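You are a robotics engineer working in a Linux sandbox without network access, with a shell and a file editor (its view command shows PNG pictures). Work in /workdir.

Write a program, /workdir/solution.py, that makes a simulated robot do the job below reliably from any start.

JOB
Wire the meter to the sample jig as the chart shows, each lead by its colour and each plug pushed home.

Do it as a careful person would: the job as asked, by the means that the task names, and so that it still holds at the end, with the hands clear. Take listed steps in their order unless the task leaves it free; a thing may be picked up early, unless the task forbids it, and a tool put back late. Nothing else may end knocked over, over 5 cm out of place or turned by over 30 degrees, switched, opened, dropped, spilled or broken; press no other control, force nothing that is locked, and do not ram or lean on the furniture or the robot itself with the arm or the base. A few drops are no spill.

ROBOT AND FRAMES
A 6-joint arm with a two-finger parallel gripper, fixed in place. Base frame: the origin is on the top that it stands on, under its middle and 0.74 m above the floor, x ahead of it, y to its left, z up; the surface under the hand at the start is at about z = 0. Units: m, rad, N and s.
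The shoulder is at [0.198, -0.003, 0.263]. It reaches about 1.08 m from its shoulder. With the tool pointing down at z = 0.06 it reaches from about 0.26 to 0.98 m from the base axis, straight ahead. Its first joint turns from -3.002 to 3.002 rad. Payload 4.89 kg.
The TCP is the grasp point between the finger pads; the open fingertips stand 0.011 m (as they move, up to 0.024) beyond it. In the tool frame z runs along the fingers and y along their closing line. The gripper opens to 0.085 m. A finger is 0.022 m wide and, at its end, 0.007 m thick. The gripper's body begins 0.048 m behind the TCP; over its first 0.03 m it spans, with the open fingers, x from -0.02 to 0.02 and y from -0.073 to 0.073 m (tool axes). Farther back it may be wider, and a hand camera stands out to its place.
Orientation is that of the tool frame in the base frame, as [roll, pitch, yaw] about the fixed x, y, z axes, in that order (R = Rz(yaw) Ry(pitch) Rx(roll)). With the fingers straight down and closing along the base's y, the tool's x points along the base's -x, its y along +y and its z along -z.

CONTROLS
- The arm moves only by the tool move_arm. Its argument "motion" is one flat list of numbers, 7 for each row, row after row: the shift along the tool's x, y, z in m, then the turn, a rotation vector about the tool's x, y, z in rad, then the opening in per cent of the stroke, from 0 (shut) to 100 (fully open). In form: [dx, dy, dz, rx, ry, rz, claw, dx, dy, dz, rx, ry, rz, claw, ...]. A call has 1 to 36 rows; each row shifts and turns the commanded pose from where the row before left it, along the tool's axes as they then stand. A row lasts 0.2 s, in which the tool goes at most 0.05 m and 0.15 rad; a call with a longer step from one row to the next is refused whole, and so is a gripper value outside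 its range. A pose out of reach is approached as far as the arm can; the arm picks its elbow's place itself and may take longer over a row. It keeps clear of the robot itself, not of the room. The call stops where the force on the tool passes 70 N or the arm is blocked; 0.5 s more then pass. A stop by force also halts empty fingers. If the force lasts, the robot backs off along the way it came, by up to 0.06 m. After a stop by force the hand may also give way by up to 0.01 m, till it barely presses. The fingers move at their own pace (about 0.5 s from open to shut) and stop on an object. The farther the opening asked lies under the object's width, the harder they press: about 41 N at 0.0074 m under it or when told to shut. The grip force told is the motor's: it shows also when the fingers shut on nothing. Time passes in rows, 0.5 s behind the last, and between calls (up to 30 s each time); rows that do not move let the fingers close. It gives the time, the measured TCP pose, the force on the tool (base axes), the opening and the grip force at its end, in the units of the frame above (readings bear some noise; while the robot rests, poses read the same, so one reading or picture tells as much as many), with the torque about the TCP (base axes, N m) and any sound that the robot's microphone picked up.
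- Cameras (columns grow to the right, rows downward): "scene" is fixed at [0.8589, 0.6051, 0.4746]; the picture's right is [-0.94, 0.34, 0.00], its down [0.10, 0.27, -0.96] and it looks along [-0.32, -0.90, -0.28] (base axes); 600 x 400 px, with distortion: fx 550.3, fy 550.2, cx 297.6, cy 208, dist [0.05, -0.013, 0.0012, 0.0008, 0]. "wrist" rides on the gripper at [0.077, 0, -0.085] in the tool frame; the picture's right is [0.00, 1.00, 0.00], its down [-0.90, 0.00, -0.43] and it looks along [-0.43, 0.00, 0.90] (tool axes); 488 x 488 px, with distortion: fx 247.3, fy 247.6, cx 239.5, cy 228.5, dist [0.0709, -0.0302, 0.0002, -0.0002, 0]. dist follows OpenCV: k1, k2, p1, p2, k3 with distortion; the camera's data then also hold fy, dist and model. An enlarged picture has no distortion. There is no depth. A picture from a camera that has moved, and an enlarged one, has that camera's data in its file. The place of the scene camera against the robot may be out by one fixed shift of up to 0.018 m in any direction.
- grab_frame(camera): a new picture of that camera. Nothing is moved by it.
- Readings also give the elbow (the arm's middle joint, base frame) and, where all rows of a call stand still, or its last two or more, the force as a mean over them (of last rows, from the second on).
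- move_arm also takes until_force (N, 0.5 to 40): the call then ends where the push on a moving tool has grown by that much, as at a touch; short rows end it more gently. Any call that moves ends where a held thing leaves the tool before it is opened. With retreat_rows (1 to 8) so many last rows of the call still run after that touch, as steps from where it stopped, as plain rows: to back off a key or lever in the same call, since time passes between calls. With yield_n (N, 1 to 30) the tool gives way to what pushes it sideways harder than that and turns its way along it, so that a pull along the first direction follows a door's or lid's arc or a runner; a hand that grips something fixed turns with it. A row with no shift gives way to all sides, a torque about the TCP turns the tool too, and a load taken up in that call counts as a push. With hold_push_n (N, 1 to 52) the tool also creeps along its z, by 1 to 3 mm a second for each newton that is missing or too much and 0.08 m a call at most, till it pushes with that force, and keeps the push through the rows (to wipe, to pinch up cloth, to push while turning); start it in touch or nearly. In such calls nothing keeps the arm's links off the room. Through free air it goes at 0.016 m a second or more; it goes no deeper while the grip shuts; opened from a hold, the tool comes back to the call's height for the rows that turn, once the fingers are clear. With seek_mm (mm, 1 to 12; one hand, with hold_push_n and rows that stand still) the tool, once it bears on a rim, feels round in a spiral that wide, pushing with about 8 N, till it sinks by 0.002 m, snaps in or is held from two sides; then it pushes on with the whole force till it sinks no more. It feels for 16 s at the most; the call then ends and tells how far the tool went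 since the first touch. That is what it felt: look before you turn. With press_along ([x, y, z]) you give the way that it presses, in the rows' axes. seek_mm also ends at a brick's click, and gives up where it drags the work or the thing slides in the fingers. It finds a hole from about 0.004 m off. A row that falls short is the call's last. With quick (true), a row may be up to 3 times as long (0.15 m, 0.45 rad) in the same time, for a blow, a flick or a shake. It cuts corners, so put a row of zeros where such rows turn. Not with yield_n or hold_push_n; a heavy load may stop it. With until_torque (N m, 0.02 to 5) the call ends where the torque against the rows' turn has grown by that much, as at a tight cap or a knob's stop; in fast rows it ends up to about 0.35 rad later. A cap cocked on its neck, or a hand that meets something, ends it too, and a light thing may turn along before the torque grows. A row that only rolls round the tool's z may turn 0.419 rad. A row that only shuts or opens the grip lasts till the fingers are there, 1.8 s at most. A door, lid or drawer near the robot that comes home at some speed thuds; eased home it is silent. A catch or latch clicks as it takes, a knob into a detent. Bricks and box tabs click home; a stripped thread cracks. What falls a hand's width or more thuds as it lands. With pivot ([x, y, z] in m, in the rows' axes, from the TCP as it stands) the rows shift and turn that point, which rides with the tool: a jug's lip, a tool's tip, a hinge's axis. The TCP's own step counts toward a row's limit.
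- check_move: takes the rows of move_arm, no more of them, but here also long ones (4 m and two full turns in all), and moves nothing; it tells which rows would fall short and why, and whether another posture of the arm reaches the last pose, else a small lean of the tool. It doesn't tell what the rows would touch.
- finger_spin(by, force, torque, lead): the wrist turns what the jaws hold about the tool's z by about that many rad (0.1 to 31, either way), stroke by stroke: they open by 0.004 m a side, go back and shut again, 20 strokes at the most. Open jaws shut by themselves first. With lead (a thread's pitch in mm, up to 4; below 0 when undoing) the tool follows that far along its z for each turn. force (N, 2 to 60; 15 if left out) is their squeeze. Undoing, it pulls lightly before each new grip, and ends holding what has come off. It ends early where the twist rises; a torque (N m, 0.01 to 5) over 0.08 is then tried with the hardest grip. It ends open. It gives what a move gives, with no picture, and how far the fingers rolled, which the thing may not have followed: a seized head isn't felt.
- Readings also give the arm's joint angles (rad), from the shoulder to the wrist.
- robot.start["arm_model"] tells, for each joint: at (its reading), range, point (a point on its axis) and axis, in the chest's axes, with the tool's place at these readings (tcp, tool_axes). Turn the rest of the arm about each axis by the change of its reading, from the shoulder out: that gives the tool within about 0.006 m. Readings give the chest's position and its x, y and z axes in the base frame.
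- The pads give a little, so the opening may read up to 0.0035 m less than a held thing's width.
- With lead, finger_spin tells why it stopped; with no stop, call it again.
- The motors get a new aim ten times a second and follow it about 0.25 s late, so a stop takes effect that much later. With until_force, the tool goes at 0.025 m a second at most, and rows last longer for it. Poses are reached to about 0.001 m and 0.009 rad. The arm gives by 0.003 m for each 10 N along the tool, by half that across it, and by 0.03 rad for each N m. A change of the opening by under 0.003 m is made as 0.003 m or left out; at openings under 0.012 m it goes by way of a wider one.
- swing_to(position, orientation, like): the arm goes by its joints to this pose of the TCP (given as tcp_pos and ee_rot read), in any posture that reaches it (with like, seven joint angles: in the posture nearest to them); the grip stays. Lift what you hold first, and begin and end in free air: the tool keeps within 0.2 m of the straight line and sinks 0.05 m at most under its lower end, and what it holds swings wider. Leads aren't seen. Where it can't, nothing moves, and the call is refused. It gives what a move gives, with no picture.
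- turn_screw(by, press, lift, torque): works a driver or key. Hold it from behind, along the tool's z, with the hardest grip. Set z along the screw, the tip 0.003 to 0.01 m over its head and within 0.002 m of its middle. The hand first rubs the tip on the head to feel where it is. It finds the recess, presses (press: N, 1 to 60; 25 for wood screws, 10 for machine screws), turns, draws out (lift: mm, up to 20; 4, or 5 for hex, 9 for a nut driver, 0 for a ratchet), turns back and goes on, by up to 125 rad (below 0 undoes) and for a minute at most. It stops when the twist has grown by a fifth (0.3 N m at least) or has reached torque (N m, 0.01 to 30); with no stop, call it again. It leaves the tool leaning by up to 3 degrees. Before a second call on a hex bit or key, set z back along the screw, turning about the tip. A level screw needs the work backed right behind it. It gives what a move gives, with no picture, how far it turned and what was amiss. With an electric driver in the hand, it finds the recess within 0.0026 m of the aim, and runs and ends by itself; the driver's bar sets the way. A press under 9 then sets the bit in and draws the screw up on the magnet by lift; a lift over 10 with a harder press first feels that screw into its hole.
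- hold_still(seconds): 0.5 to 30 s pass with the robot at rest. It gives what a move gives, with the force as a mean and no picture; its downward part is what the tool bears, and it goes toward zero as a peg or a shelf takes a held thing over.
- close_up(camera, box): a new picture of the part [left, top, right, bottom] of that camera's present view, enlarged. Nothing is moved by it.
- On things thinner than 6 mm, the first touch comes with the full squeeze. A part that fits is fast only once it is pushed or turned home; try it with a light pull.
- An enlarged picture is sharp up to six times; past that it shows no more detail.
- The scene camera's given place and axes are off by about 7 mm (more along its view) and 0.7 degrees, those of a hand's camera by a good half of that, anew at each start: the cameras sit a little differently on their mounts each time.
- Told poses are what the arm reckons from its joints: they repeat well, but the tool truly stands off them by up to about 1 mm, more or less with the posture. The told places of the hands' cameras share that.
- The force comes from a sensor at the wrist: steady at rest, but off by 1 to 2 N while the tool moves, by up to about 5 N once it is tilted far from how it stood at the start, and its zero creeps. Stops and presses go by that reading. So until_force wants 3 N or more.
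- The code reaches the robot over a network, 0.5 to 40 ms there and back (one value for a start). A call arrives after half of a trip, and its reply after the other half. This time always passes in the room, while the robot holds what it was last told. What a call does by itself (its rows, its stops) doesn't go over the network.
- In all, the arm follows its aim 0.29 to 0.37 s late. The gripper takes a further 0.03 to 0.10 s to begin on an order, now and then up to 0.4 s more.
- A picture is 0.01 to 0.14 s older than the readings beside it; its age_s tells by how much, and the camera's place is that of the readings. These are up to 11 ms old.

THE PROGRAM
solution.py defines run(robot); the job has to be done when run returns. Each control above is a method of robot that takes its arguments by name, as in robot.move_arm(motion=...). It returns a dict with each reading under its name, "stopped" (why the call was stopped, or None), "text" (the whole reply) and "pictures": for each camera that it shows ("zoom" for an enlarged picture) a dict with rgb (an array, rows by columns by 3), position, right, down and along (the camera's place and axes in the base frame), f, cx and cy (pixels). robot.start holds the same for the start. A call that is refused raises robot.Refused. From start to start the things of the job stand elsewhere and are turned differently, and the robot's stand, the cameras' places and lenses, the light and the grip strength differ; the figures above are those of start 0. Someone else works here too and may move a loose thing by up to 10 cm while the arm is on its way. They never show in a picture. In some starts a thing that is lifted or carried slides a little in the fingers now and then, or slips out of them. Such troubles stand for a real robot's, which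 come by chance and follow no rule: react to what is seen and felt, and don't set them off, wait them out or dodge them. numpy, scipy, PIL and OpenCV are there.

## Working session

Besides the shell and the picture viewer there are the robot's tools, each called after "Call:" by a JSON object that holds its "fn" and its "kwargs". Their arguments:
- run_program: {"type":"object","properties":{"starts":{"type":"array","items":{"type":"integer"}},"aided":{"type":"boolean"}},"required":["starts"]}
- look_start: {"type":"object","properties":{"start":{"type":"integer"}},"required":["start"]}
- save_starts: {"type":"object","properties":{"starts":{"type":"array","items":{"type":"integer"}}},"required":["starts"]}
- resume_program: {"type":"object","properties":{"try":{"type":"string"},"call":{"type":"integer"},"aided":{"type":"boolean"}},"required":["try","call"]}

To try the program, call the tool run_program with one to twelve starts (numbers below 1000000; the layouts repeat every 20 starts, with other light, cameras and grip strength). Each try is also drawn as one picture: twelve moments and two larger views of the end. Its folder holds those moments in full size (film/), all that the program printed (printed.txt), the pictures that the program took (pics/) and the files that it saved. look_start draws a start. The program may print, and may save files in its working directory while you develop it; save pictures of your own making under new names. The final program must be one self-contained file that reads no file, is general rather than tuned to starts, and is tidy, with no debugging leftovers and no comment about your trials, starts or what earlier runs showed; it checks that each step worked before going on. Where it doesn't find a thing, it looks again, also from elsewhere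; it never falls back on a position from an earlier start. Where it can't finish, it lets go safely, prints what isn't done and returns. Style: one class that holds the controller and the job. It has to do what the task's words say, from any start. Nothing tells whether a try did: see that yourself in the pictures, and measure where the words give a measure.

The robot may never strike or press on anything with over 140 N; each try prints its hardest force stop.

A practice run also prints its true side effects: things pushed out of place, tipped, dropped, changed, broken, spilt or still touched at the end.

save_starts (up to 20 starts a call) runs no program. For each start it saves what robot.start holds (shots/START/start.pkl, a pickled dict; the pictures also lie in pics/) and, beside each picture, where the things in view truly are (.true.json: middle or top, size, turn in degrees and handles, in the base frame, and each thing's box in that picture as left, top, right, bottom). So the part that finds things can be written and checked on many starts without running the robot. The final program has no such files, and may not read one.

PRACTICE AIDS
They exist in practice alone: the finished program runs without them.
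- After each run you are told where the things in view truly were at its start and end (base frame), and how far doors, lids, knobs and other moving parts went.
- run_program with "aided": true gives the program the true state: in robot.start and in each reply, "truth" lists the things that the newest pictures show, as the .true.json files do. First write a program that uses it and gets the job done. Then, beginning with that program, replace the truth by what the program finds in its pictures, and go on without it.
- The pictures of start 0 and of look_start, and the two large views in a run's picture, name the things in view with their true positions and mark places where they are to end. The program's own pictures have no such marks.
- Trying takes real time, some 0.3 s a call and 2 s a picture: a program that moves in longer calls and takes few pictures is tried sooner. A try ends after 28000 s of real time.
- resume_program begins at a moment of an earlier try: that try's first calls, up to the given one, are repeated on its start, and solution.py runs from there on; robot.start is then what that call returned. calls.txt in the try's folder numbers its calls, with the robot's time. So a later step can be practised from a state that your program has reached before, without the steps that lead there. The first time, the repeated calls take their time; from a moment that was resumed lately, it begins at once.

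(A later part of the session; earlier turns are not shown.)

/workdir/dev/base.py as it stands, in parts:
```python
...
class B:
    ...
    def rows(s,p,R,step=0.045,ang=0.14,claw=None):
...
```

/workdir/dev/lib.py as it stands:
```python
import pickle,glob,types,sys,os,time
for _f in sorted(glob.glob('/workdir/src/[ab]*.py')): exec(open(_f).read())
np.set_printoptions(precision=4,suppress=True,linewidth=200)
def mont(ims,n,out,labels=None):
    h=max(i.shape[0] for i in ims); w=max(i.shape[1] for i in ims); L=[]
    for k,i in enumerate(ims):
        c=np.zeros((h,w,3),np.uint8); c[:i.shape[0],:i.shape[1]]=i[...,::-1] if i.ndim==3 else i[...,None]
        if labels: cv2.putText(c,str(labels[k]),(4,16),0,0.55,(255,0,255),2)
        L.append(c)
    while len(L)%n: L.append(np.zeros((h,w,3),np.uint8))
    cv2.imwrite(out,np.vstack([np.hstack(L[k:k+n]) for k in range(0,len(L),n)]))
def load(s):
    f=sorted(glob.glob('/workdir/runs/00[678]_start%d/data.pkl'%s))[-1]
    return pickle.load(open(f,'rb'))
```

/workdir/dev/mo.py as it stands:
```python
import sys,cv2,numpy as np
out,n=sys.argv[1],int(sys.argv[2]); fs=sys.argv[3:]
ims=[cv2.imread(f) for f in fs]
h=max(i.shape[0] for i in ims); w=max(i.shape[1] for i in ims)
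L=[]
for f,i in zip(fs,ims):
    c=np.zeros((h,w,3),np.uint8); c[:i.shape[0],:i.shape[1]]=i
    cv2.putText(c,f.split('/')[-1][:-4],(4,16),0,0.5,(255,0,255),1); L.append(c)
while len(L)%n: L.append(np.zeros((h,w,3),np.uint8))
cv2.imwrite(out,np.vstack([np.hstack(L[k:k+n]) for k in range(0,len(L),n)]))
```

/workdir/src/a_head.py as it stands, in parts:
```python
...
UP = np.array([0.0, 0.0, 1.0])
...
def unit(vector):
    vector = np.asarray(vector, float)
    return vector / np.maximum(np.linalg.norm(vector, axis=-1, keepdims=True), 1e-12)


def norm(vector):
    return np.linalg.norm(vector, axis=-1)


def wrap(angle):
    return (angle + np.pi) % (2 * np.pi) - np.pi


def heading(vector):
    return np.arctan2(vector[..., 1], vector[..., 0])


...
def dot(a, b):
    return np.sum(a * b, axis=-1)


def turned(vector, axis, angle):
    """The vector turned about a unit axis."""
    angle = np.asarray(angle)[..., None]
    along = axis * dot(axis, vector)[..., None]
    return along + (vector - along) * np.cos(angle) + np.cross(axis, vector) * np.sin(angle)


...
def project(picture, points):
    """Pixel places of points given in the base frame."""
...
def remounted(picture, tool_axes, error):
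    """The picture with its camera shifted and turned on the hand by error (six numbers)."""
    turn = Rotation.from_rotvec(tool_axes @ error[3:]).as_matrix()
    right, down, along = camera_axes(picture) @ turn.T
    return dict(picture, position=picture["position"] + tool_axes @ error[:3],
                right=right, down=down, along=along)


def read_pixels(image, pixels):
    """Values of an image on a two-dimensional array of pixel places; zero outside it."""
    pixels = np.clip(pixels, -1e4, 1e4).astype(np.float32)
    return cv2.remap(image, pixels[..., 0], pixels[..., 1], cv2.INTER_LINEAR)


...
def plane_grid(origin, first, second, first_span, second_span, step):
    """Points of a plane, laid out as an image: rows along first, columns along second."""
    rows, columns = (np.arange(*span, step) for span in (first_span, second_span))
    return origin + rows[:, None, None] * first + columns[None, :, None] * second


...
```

View /workdir/view/a.png

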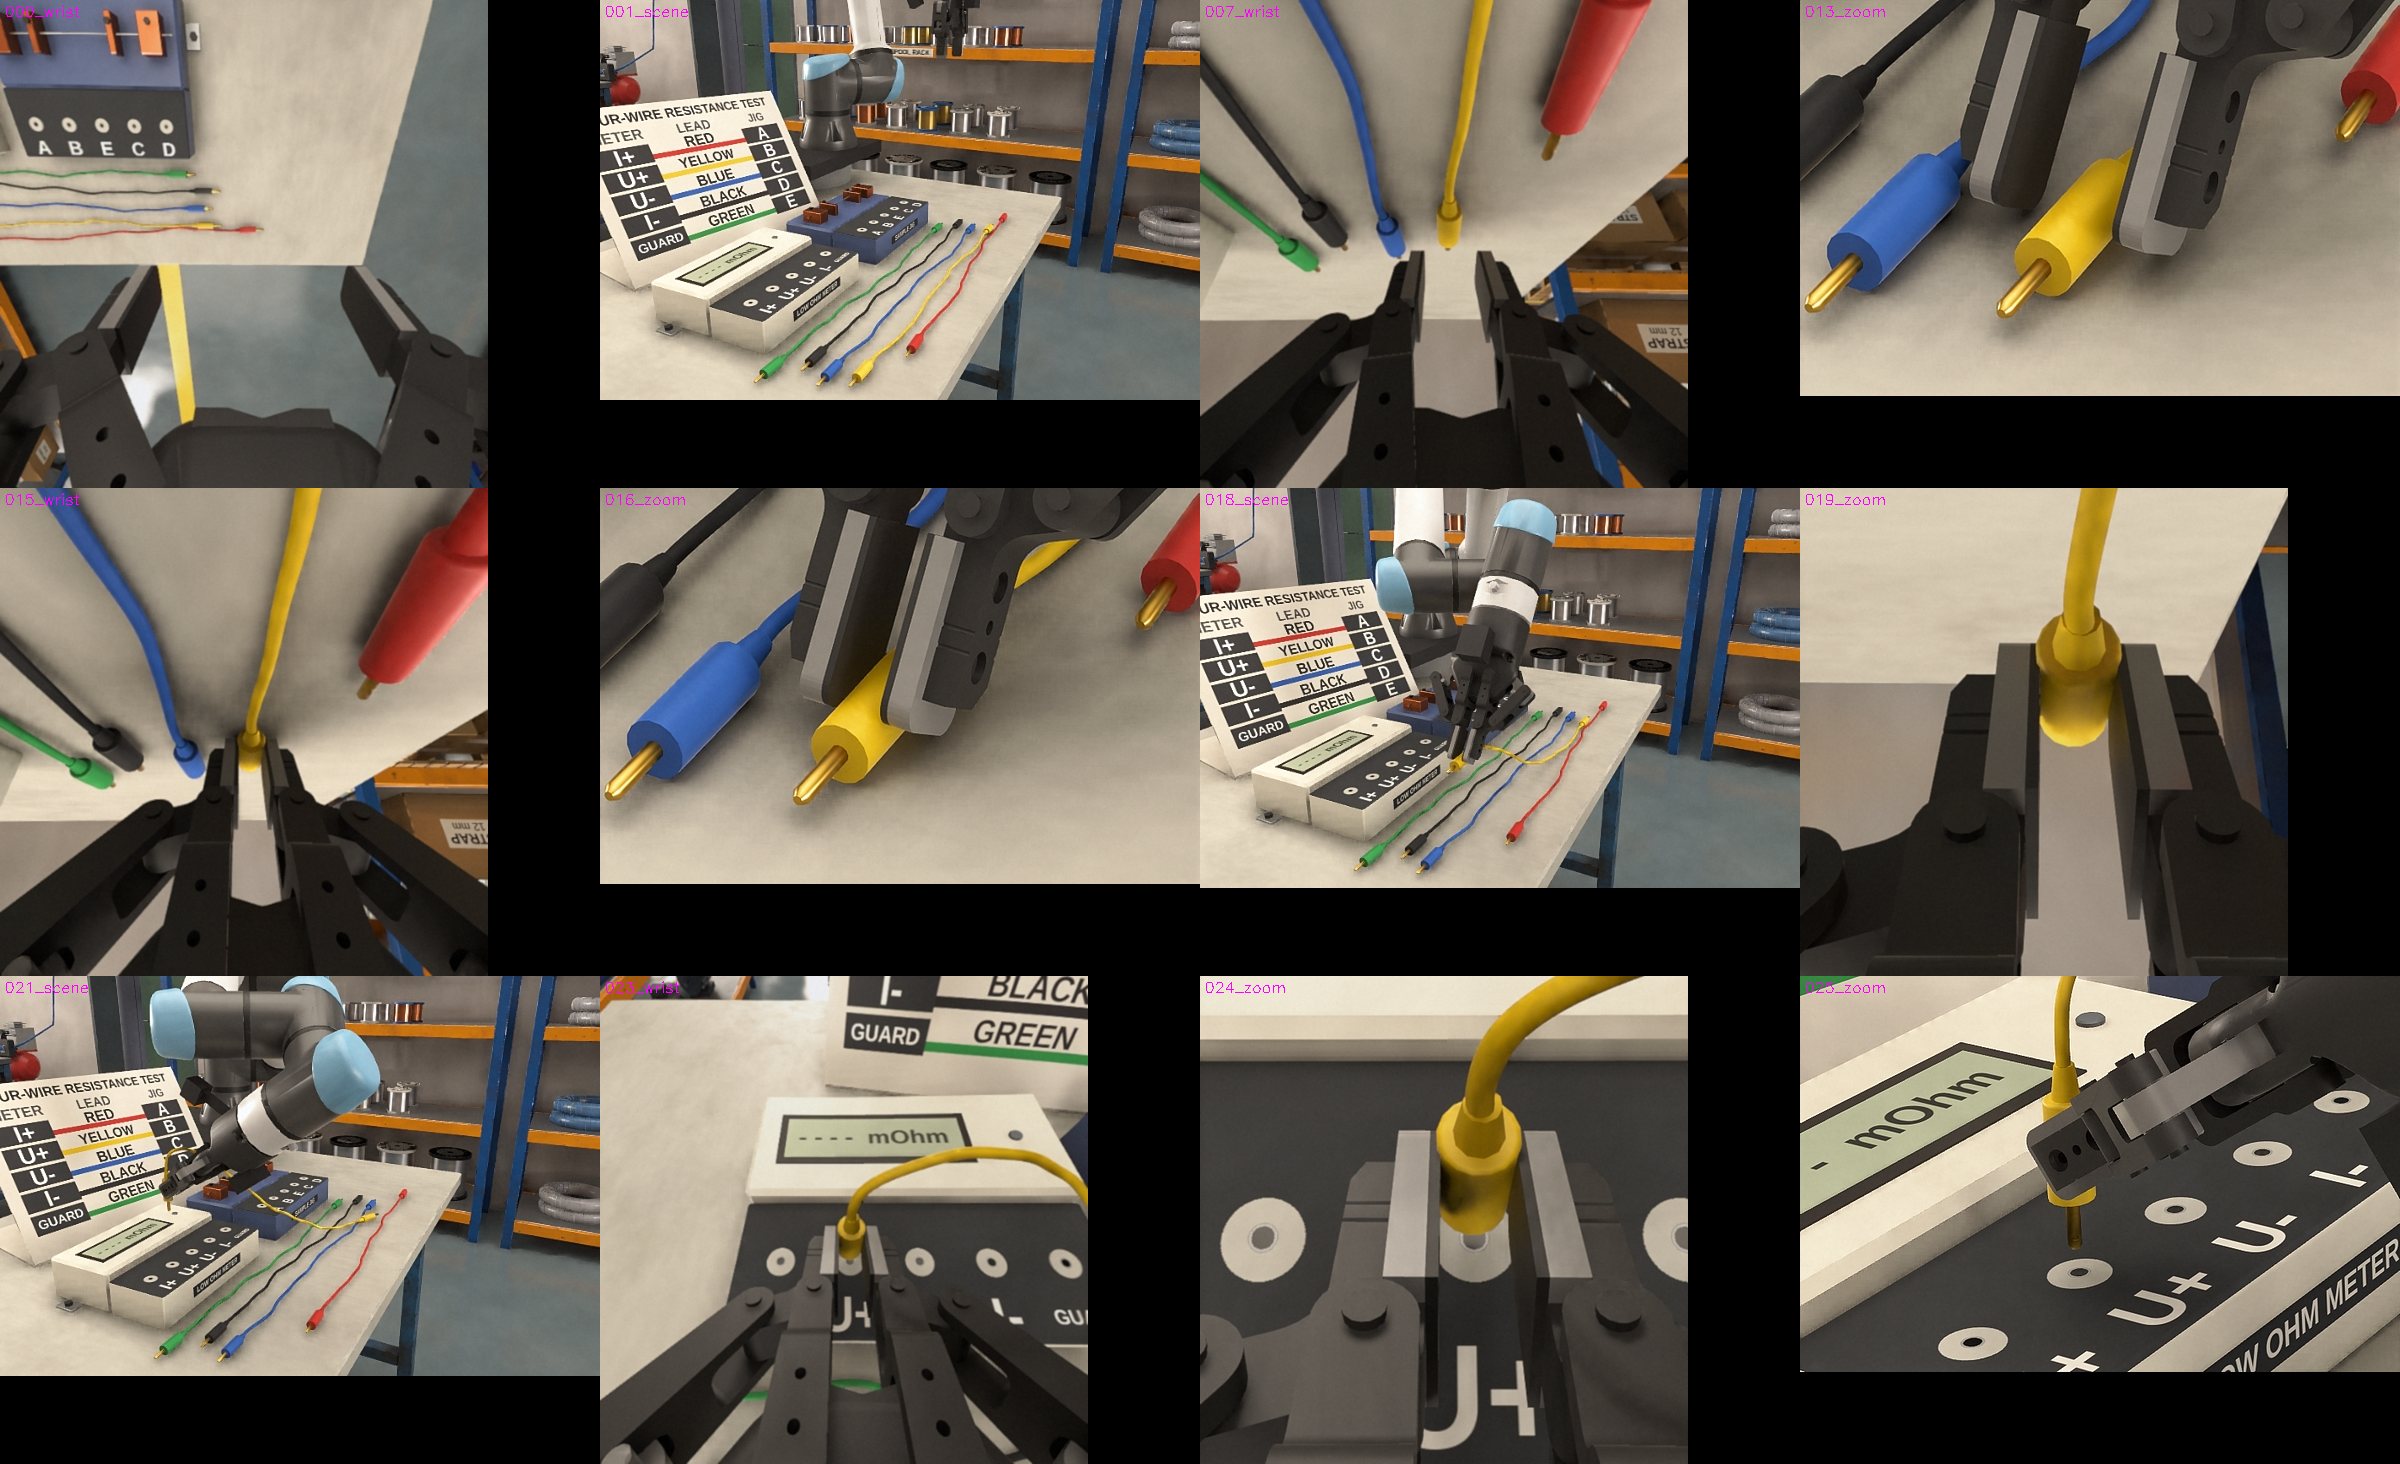

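```bash
cd /workdir && cat >> dev/lib.py <<'EOF'
def calibrated(s):
    D=load(s); cal,S=pickle.load(open('/workdir/dev/cal.pkl','rb'))[s][0]
    f=lambda p,pose: remounted(p,pose[1],cal)
    D['S']=S; u=unit(S[9]-S[0]); D['bench']=np.array([u,np.cross(u,UP),UP]); D['origin']=S.mean(0)*[1,1,0]
    for k in ('cal','map'): D[k]=[(c[0],f(c[1],c[0]),f(c[2],c[0])) for c in D[k]]
    D['plug']=[(t,[f(p,pose) for pose,p in L]) for t,L in D['plug']]
    return D
EOF
cat > dev/t4.py <<'EOF'
exec(open('/workdir/dev/lib.py').read())
import collections
A=collections.defaultdict(list); ims=[]
for s in range(20):
    D=calibrated(s); o,B=D['origin'],D['bench']
    pic=D['map'][1][1]
    G=plane_grid(o,B[1],B[0],(0.07,0.22),(-0.3,0.3),0.002)
    white=np.median(read_pixels(pic['rgb'],project(pic,G)).reshape(-1,3),0)
    def hsv(p,X):
        c=read_pixels(p['rgb'],project(p,np.array(X)[None,None]+np.random.randn(5,5,3)*0.001*[1,1,0])).reshape(-1,3)
        c=np.median(c,0)/white
        return cv2.cvtColor(c[None,None].astype('f'),cv2.COLOR_RGB2HSV)[0,0]
    print(s,white,end=' ')
    for t,L in D['plug']:
        for p in L:
            A[t['name']].append(hsv(p,t['centre']))
            A['zoomwhite'].append(cv2.cvtColor((np.median(p['rgb'].reshape(-1,3),0)/white)[None,None].astype('f'),cv2.COLOR_RGB2HSV)[0,0])
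    p=D['cal'][0][1]
    A['panel'].append(hsv(p,o+np.array([0.172,-0.02,0.05])@B)); A['jig'].append(hsv(p,o+np.array([0.15,-0.055,0.05])@B)); A['copper'].append(hsv(p,o+np.array([0.06,-0.08,0.085])@B))
    A['floor'].append(hsv(pic,o+np.array([0.1,0.31,0])@B))
    G=plane_grid(o+[0,0,0.003],B[1],B[0],(-0.05,0.30),(-0.48,0.48),0.001)
    parts=[read_pixels(m[1]['rgb'],project(m[1],G)) for m in D['map']]
    im=np.hstack([parts[0][:,:370],parts[1][:,370:590],parts[2][:,590:]]); ims.append(cv2.resize(im,None,fx=.65,fy=.65,interpolation=cv2.INTER_AREA))
print()
for k,v in A.items():
    v=np.array(v); 
    if 'red' in k: v[:,0]=(v[:,0]+180)%360-180
    print(k,len(v),*[np.round(np.percentile(v[:,i],[0,5,50,95,100]),2) for i in range(3)])
mont(ims,3,'view/a.png',[str(i) for i in range(20)])
EOF
python dev/t4.py
```

```text
0 [218. 207. 190.] 1 [201. 186. 170.] 2 [166. 156. 138.] 3 [230. 220. 202.] 4 [195. 180. 164.] 5 [194. 198. 190.] 6 [145. 140. 129.] 7 [156. 142. 128.] 8 [172. 161. 136.] 9 [211. 199. 176.] 10 [203. 190. 175.] 11 [208. 194. 181.] 12 [175. 168. 155.] 13 [171. 171. 165.] 14 [177. 172. 159.] 15 [189. 174. 154.] 16 [173. 165. 155.] 17 [180. 179. 166.] 18 [215. 208. 205.] 19 [189. 196. 187.] 
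green plug 40 [126.98 135.99 137.78 139.26 139.76] [0.43 0.43 0.47 0.5  0.54] [0.63 0.72 0.89 0.97 0.98]
zoomwhite 199 [  0.    21.65 196.27 329.25 347.83] [0.   0.   0.01 0.04 0.14] [0.61 0.8  0.97 1.12 1.18]
black plug 39 [211.26 216.23 223.69 235.55 243.28] [0.05 0.05 0.06 0.08 0.1 ] [0.42 0.42 0.47 0.54 0.56]
blue plug 40 [220.96 221.64 222.97 224.   224.18] [0.55 0.55 0.57 0.6  0.63] [0.75 0.94 1.09 1.2  1.22]
red plug 40 [-1.01 -0.64  0.13  0.6   0.93] [0.52 0.53 0.56 0.59 0.62] [0.97 1.   1.1  1.25 1.27]
yellow plug 40 [46.89 46.96 48.72 62.59 65.3 ] [0.49 0.55 0.65 0.69 0.7 ] [1.1  1.11 1.22 1.38 1.53]
panel 20 [207.64 211.77 218.98 230.04 233.36] [0.1  0.1  0.12 0.14 0.15] [0.32 0.33 0.39 0.43 0.46]
jig 20 [222.53 223.47 224.84 225.56 226.23] [0.31 0.31 0.33 0.36 0.36] [0.79 0.8  0.93 1.02 1.08]
copper 20 [ 10.68  12.7  273.47 351.07 358.86] [0.08 0.09 0.2  0.5  0.56] [0.61 0.62 0.77 1.15 1.35]
floor 20 [207.5  207.93 211.09 213.77 213.83] [0.12 0.12 0.13 0.14 0.15] [0.87 0.88 0.94 1.01 1.02]
```

View /workdir/view/a.png

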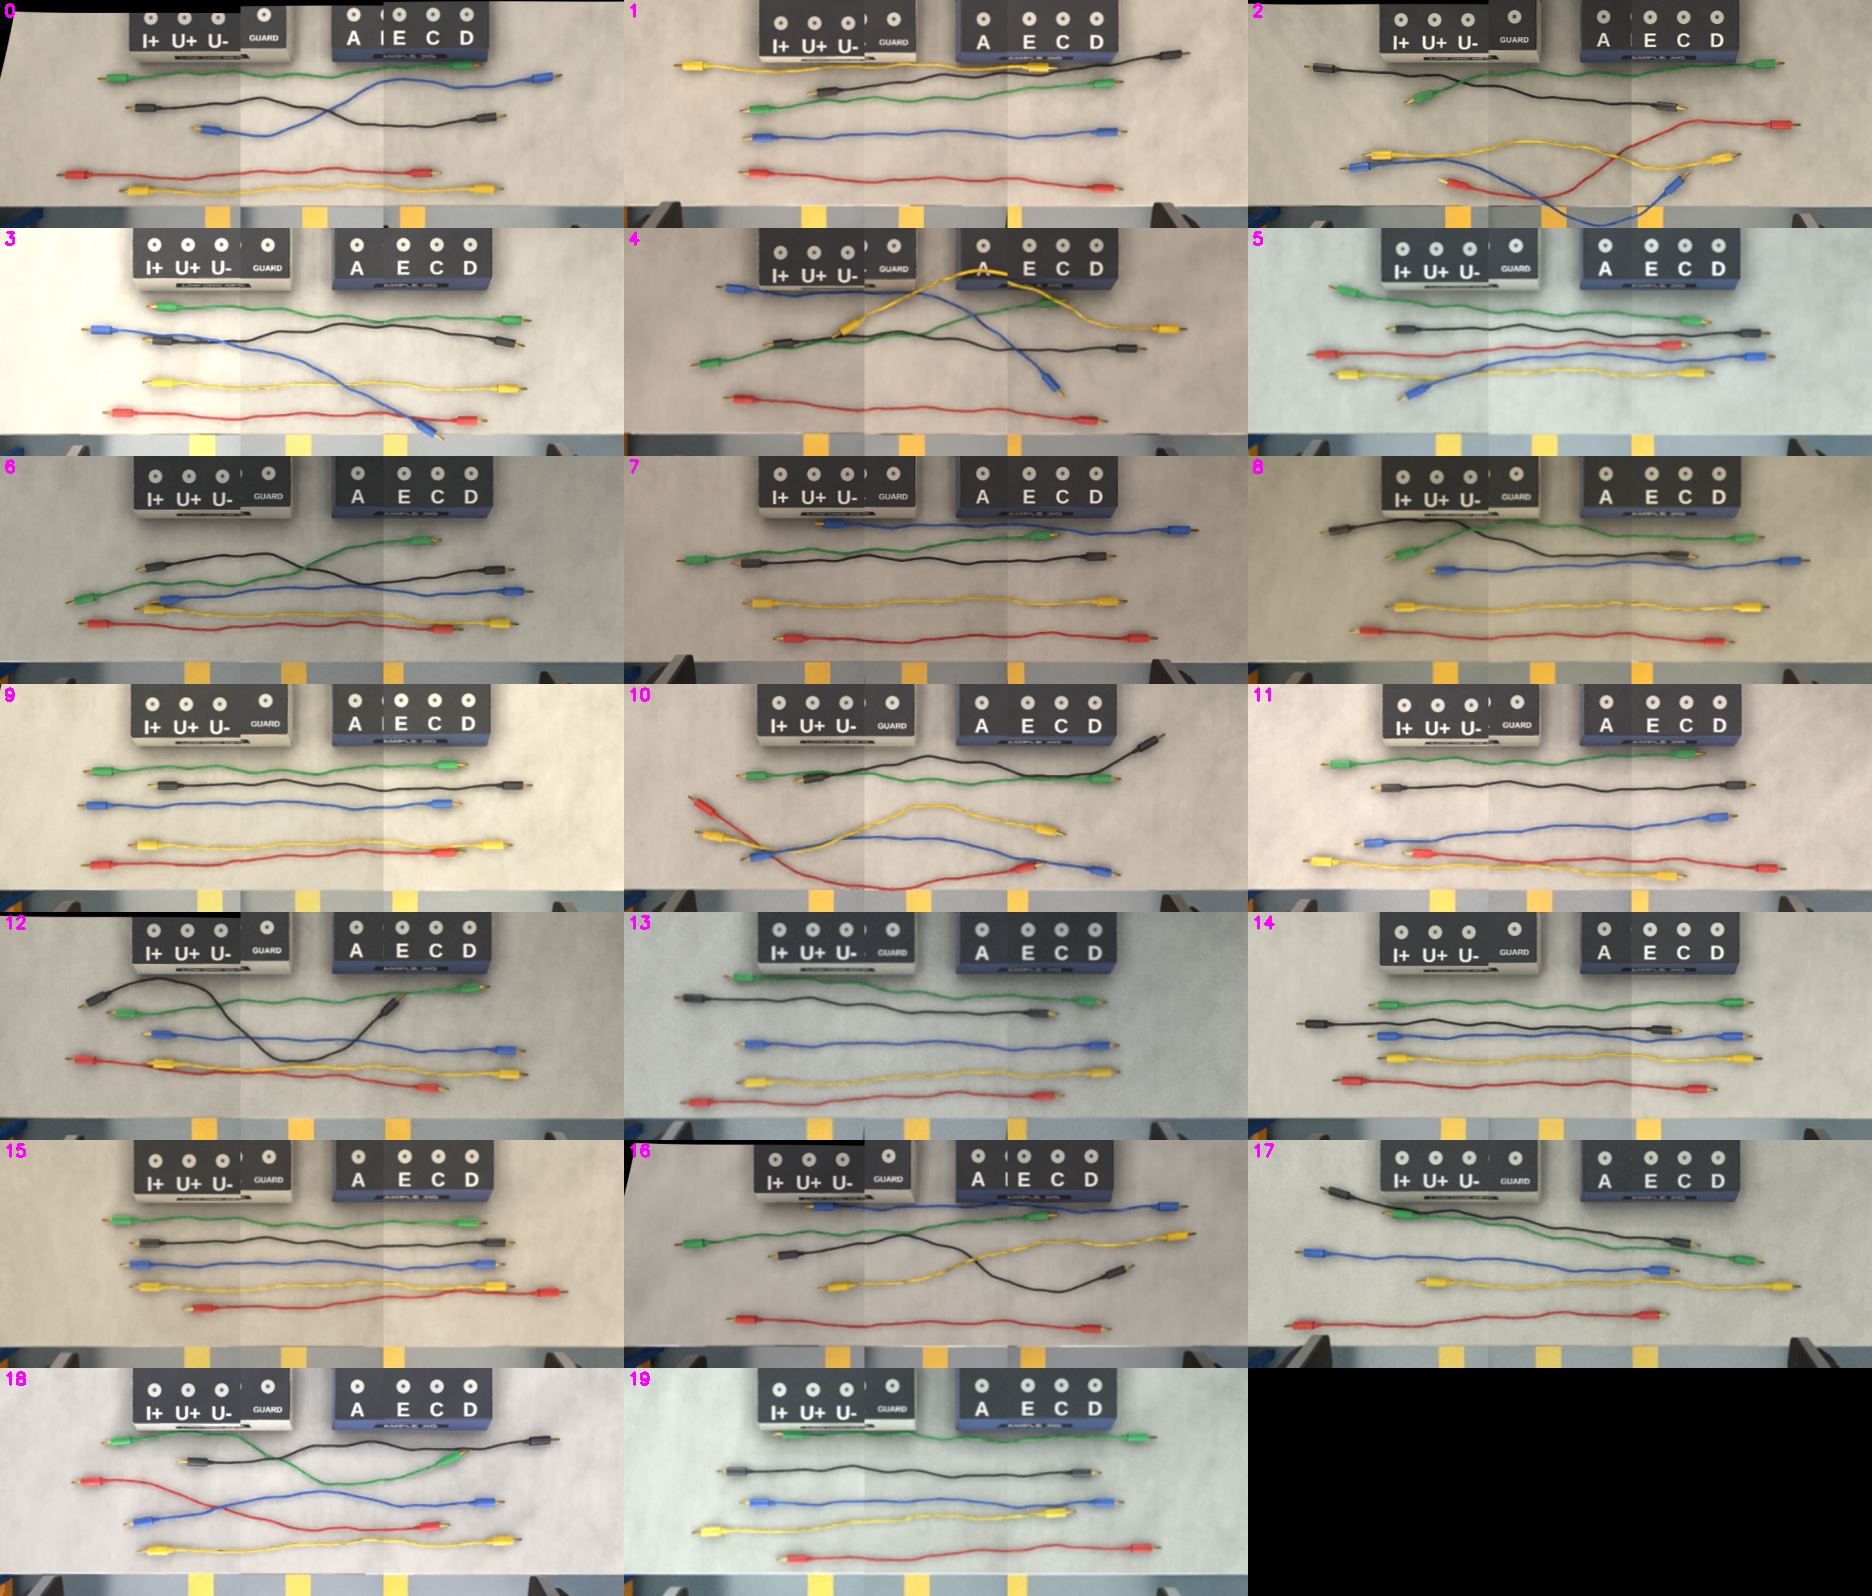

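```bash
cd /workdir && cd runs/004_start15/pics && python ../../../dev/mo.py ../../../view/a.png 3 029_zoom.png 032_wrist.png 033_scene.png 062_zoom.png 065_wrist.png 066_scene.png; cut -c1-330 ../printed.txt | sed -n '8,24p'
```

```text
still 11.4 p [0.555, -0.6876, 0.026] F [0.0, 0.3, -0.8] M [-0.15, 0.04, -0.03] w 0.0258 0.3 q [-1.021, 1.082, 0.0, 1.314, 2.932, 1.869, 0.464] None ['mean force: [0.01, 0.18, -0.68]']
go 12.3 p [0.555, -0.6876, 0.0268] F [0.6, -0.3, -1.9] M [-0.14, 0.08, -0.12] w 0.0258 0.2 q [-1.018, 1.086, 0.0, 1.314, 2.943, 1.885, 0.471] None []
still 13.4 p [0.555, -0.6876, 0.0268] F [0.3, -0.2, -2.0] M [-0.17, 0.05, -0.09] w 0.0129 30.3 q [-1.018, 1.086, 0.0, 1.314, 2.943, 1.885, 0.471] None ['mean force: [0.41, -0.22, -2.02]']
tip [-0.0239  0.      0.0415]
go 14.8 p [0.555, -0.6878, 0.1565] F [0.1, 0.2, -2.3] M [-0.21, 0.03, -0.07] w 0.0129 30.2 q [-1.021, 0.873, 0.0, 1.333, 2.744, 1.873, 0.461] None []
go 18.5 p [0.402, -0.645, 0.1736] F [0.6, 0.1, 1.7] M [0.0, -0.16, 0.03] w 0.0129 30.7 q [-1.035, 1.059, 0.0, 0.768, 1.197, 2.347, -0.768] None []
go 19.6 p [0.4011, -0.6457, 0.1012] F [1.4, 0.2, 1.9] M [0.01, -0.12, 0.04] w 0.0129 30.8 q [-1.035, 1.136, 0.0, 0.808, 1.309, 2.354, -0.759] None []
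[(array([ 0.38 , -0.646,  0.087]), array([-0., -0., -1.]), 1), (array([ 0.539, -0.251,  0.007]), array([0.3846, 0.9231, 0.    ]), 89)]
go 23.1 p [0.4012, -0.6453, 0.0914] F [1.1, 0.8, 2.3] M [0.01, -0.08, 0.05] w 0.0129 30.5 q [-1.035, 1.148, 0.0, 0.81, 1.323, 2.353, -0.759] stopped in row 15: the force on the tool changed by as much as was asked; the commanded pose now lies on the row's line, as far along as the tool got ["stopped in row 15: the force on the t
tipz [ 0.3808 -0.6454  0.0481]
still 28.1 p [0.4015, -0.6452, 0.0708] F [0.6, 1.9, 6.0] M [0.04, 0.0, 0.07] w 0.0129 30.2 q [-1.023, 1.257, 0.0, 0.672, 1.154, 2.398, -0.649] stopped in row 3: it sank and bears again, or is held from two sides; the commanded pose is now the measured one ['mean force: [0.6, 2.02, 12.48]', 'the tool went since the first touch: [
tipz [ 0.3768 -0.6445  0.0298]
[(array([ 0.38 , -0.645,  0.062]), array([-0., -0., -1.]), 1), (array([ 0.539, -0.251,  0.007]), array([0.3846, 0.9231, 0.    ]), 89)]
still 29.8 p [0.4015, -0.6452, 0.0707] F [0.7, 0.4, 1.3] M [0.0, -0.1, 0.09] w 0.0255 0.0 q [-1.023, 1.255, 0.0, 0.672, 1.155, 2.398, -0.651] None ['mean force: [0.75, 0.71, 1.9]']
go 31.0 p [0.4667, -0.6443, 0.1161] F [0.3, 0.9, 1.5] M [-0.04, -0.14, 0.13] w 0.0255 0.0 q [-0.96, 1.506, 0.0, 0.023, 0.723, 2.351, -0.595] None []
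[(array([ 0.38 , -0.645,  0.062]), array([-0., -0., -1.]), 1), (array([ 0.539, -0.251,  0.007]), array([0.3846, 0.9231, 0.    ]), 89)]
[ 0.539 -0.251  0.007] [0.3846 0.9231 0.    ]
```

View /workdir/view/a.png

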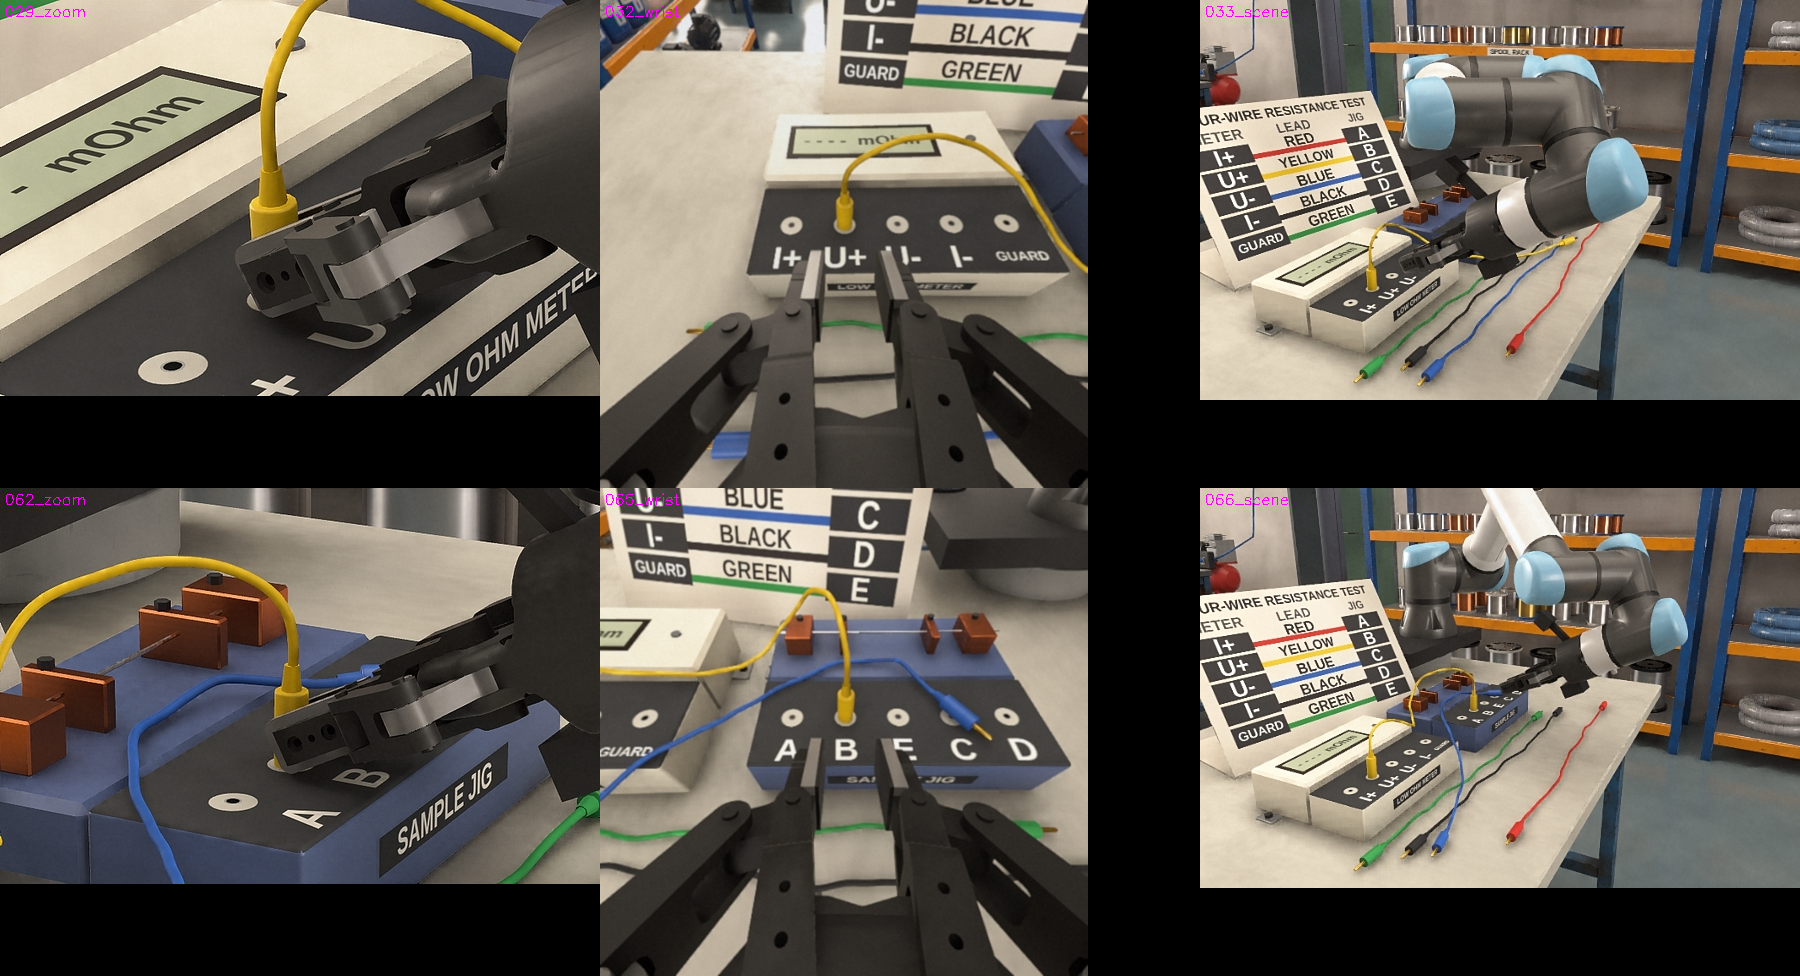

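```bash
cd /workdir && cat > src/b_plug.py <<'EOF'


# A plug: a brass pin, a round body and a short sleeve from which the cord leaves.
PIN_LENGTH = 0.016
BODY_LENGTH = 0.030
BODY_RADIUS = 0.0065
CORD_RADIUS = 0.002

# Hue in degrees, and the saturation from which on a pixel counts as the lead's.
HUES = {"red": (0, 0.3), "yellow": (52, 0.33), "blue": (223, 0.44), "green": (138, 0.25)}
COLOURS = [*HUES, "black"]


def ramp(value, middle, width):
    return np.clip((value - middle) / width + 0.5, 0, 1)


def colour_shares(rgb, white):
    """For each colour of lead, how surely each pixel has it; white is the bench top's colour."""
    smooth = cv2.GaussianBlur((rgb / white).astype(np.float32), (0, 0), 0.6)
    hue, saturation, value = cv2.split(cv2.cvtColor(smooth, cv2.COLOR_RGB2HSV))
    value /= np.percentile(value[saturation <= max(0.1, np.percentile(saturation, 10))], 80)
    shares = {}
    for colour, (own, least) in HUES.items():
        near = ramp(np.abs((hue - own + 180) % 360 - 180), 22, -8)
        shares[colour] = near * ramp(saturation, least, 0.16) * ramp(saturation * value, 0.09, 0.06)
    shares["black"] = ramp(value, 0.56, -0.16) * ramp(saturation * value, 0.09, -0.06)
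    return shares


def outline(faces, axes, eye, grow):
    """Points round the outline of plug bodies as seen from an eye, grown by a margin."""
    faces, axes = faces[..., None, :], axes[..., None, :]
    sight = unit(faces - axes * BODY_LENGTH / 2 - eye)
    side = unit(np.cross(axes, sight))
    ahead = unit(axes - sight * dot(axes, sight)[..., None])
    bulge = np.cross(side, axes)
    bulge = bulge * np.sign(dot(bulge, ahead))[..., None]
    slant = np.abs(dot(axes, sight))[..., None]
    depths = np.linspace(0.1, 0.9, 7)[:, None] * BODY_LENGTH
    parts = [faces - depths * axes + way * (BODY_RADIUS + grow) * side for way in (-1, 1)]
    for way, depth, angles in ((1, 0, [-1.0, -0.75, -0.5, 0.5, 0.75, 1.0]),
                               (-1, BODY_LENGTH, [-1.1, -0.85, 0.85, 1.1])):
        sin, cos = np.sin(angles)[:, None], np.cos(angles)[:, None]
        parts.append(faces - depth * axes + BODY_RADIUS * (sin * side + way * cos * bulge)
                     + grow * unit(slant * sin * side + way * cos * ahead))
    return np.concatenate(parts, axis=-2)


def read_share(picture, share, points):
    pixels = project(picture, points)
    return ndimage.map_coordinates(share, [pixels[..., 1], pixels[..., 0]], order=1)


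def fit_plug(pictures, colour, face, axis, spread):
    """Fits a plug's outline to pictures; gives its face's middle, its pin's way and the match.

    spread holds how far the first guess may be out: three shifts and three turns, as rows.
    """
    def posed(change):
        motion = change @ spread
        new_axis = Rotation.from_rotvec(motion[3:]).apply(axis)
        return face + motion[:3] + (new_axis - axis) * BODY_LENGTH / 2, new_axis

    def misfit(change):
        pose = posed(change)
        return np.concatenate([0.05 * change] + [
            read_share(picture, share, outline(*pose, picture["position"], way * blur)) - (way < 0)
            for picture, share in zip(pictures, shares) for way in (-1, 1)])

    change = np.zeros(len(spread))
    for blur in (0.003, 0.0015, 0.0007):
        shares = [cv2.GaussianBlur(picture["shares"][colour], (0, 0),
                                   0.7 * blur * picture["f"] / norm(face - picture["position"]))
                  for picture in pictures]
        change = least_squares(misfit, change, max_nfev=25, xtol=1e-3, ftol=1e-3).x
    return *posed(change), 1 - 2 * np.abs(misfit(change)[len(spread):]).mean()
EOF
cat >> dev/lib.py <<'EOF'
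def whiteof(D):
    o,B=D['origin'],D['bench']; pic=D['map'][1][1]
    G=plane_grid(o,B[1],B[0],(0.07,0.22),(-0.3,0.3),0.002)
    return np.median(read_pixels(pic['rgb'],project(pic,G)).reshape(-1,3),0)
def true_plug(T,t):
    L=[x for x in T if x['name']==t['name'].split()[0]+' lead'][0]
    c=np.array(t['centre']); K=np.array(L['corners']); k=K[norm(K-c).argmin()]
    a=unit(c-k) if t['tilt']>30 else -UP
    return c+0.012*a,a
def draw(pic,face,axis,im=None):
    im=pic['rgb'].copy() if im is None else im
    for p in project(pic,outline(face,axis,pic['position'],0)): cv2.circle(im,tuple(np.round(p*16).astype(int)),20,(255,0,255),-1,cv2.LINE_AA,4)
    p=project(pic,face+axis*PIN_LENGTH); cv2.circle(im,tuple(np.round(p*16).astype(int)),30,(0,255,255),-1,cv2.LINE_AA,4)
    return im
def crop(pic,im,X,r=0.04,size=200):
    p=project(pic,X); h=r*pic['f']/np.dot(X-pic['position'],pic['along']); k=size/2/h
    return cv2.warpAffine(im,np.array([[k,0,size/2-k*p[0]],[0,k,size/2-k*p[1]]]),(size,size),flags=cv2.INTER_AREA)
EOF
cat > dev/t5.py <<'EOF'
exec(open('/workdir/dev/lib.py').read())
R=[];ims=[];lab=[]; t0=time.time()
for s in range(20):
    D=calibrated(s); W=whiteof(D)
    for t,L in D['plug']:
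        if not L: continue
        c=t['name'].split()[0]; f,a=true_plug(D['truth'],t)
        for p in L: p['shares']=colour_shares(p['rgb'],W)
        rng=np.random.default_rng(1)
        f0=f+rng.normal(size=3)*0.002*[1,1,0]; a0=turned(a,UP,0.1)
        F,A,m=fit_plug(L,c,f0,a0,np.diag([0.005,0.005,0.0001,0.001,0.001,0.2]))
        e=F-f; R.append((s,COLOURS.index(c),m,e@a*1000,e@np.cross(UP,a)*1000,e[0]*1000,e[1]*1000,np.degrees(wrap(heading(A)-heading(a)))))
        sh=L[0]['shares'][c]
        ims.append(np.vstack([crop(L[0],draw(L[0],F,A),F-0.012*A),crop(L[0],np.dstack([(sh*255).astype('uint8')]*3),F-0.012*A)])); lab.append('%d %.2f'%(s,m))
R=np.array(R); print(time.time()-t0)
for k,c in enumerate(COLOURS):
    r=R[R[:,1]==k]; print(c,'match',np.percentile(r[:,2],[0,10,50]),'mean',r[:,3:].mean(0),'sd',r[:,3:].std(0))
o=np.argsort(R[:,2])[:18]
mont([ims[i] for i in o],9,'view/a.png',[lab[i] for i in o])
EOF
python dev/t5.py
```

```text
17.451414823532104
red match [0.798  0.8123 0.8193] mean [ 0.2912 -0.256   0.2111  0.443  -0.0297] sd [0.9065 0.8181 0.7994 0.8738 0.8424]
yellow match [0.7019 0.7611 0.7968] mean [ 0.1671 -0.1049  0.1751  0.4734  0.0807] sd [0.8999 0.8587 0.8851 0.7403 0.9628]
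blue match [0.6758 0.7623 0.7886] mean [0.1719 0.0774 0.1386 0.3622 0.2553] sd [0.8949 0.7762 0.7856 0.8193 0.9964]
green match [0.5931 0.8037 0.816 ] mean [0.3246 0.0393 0.4602 0.3499 0.3245] sd [0.7483 0.8325 0.6668 0.7634 1.1257]
black match [0.4407 0.5472 0.6408] mean [ 0.2705 -0.1285  0.8026  0.4221 -0.0568] sd [0.8935 1.2126 0.8505 0.9031 1.2823]
```

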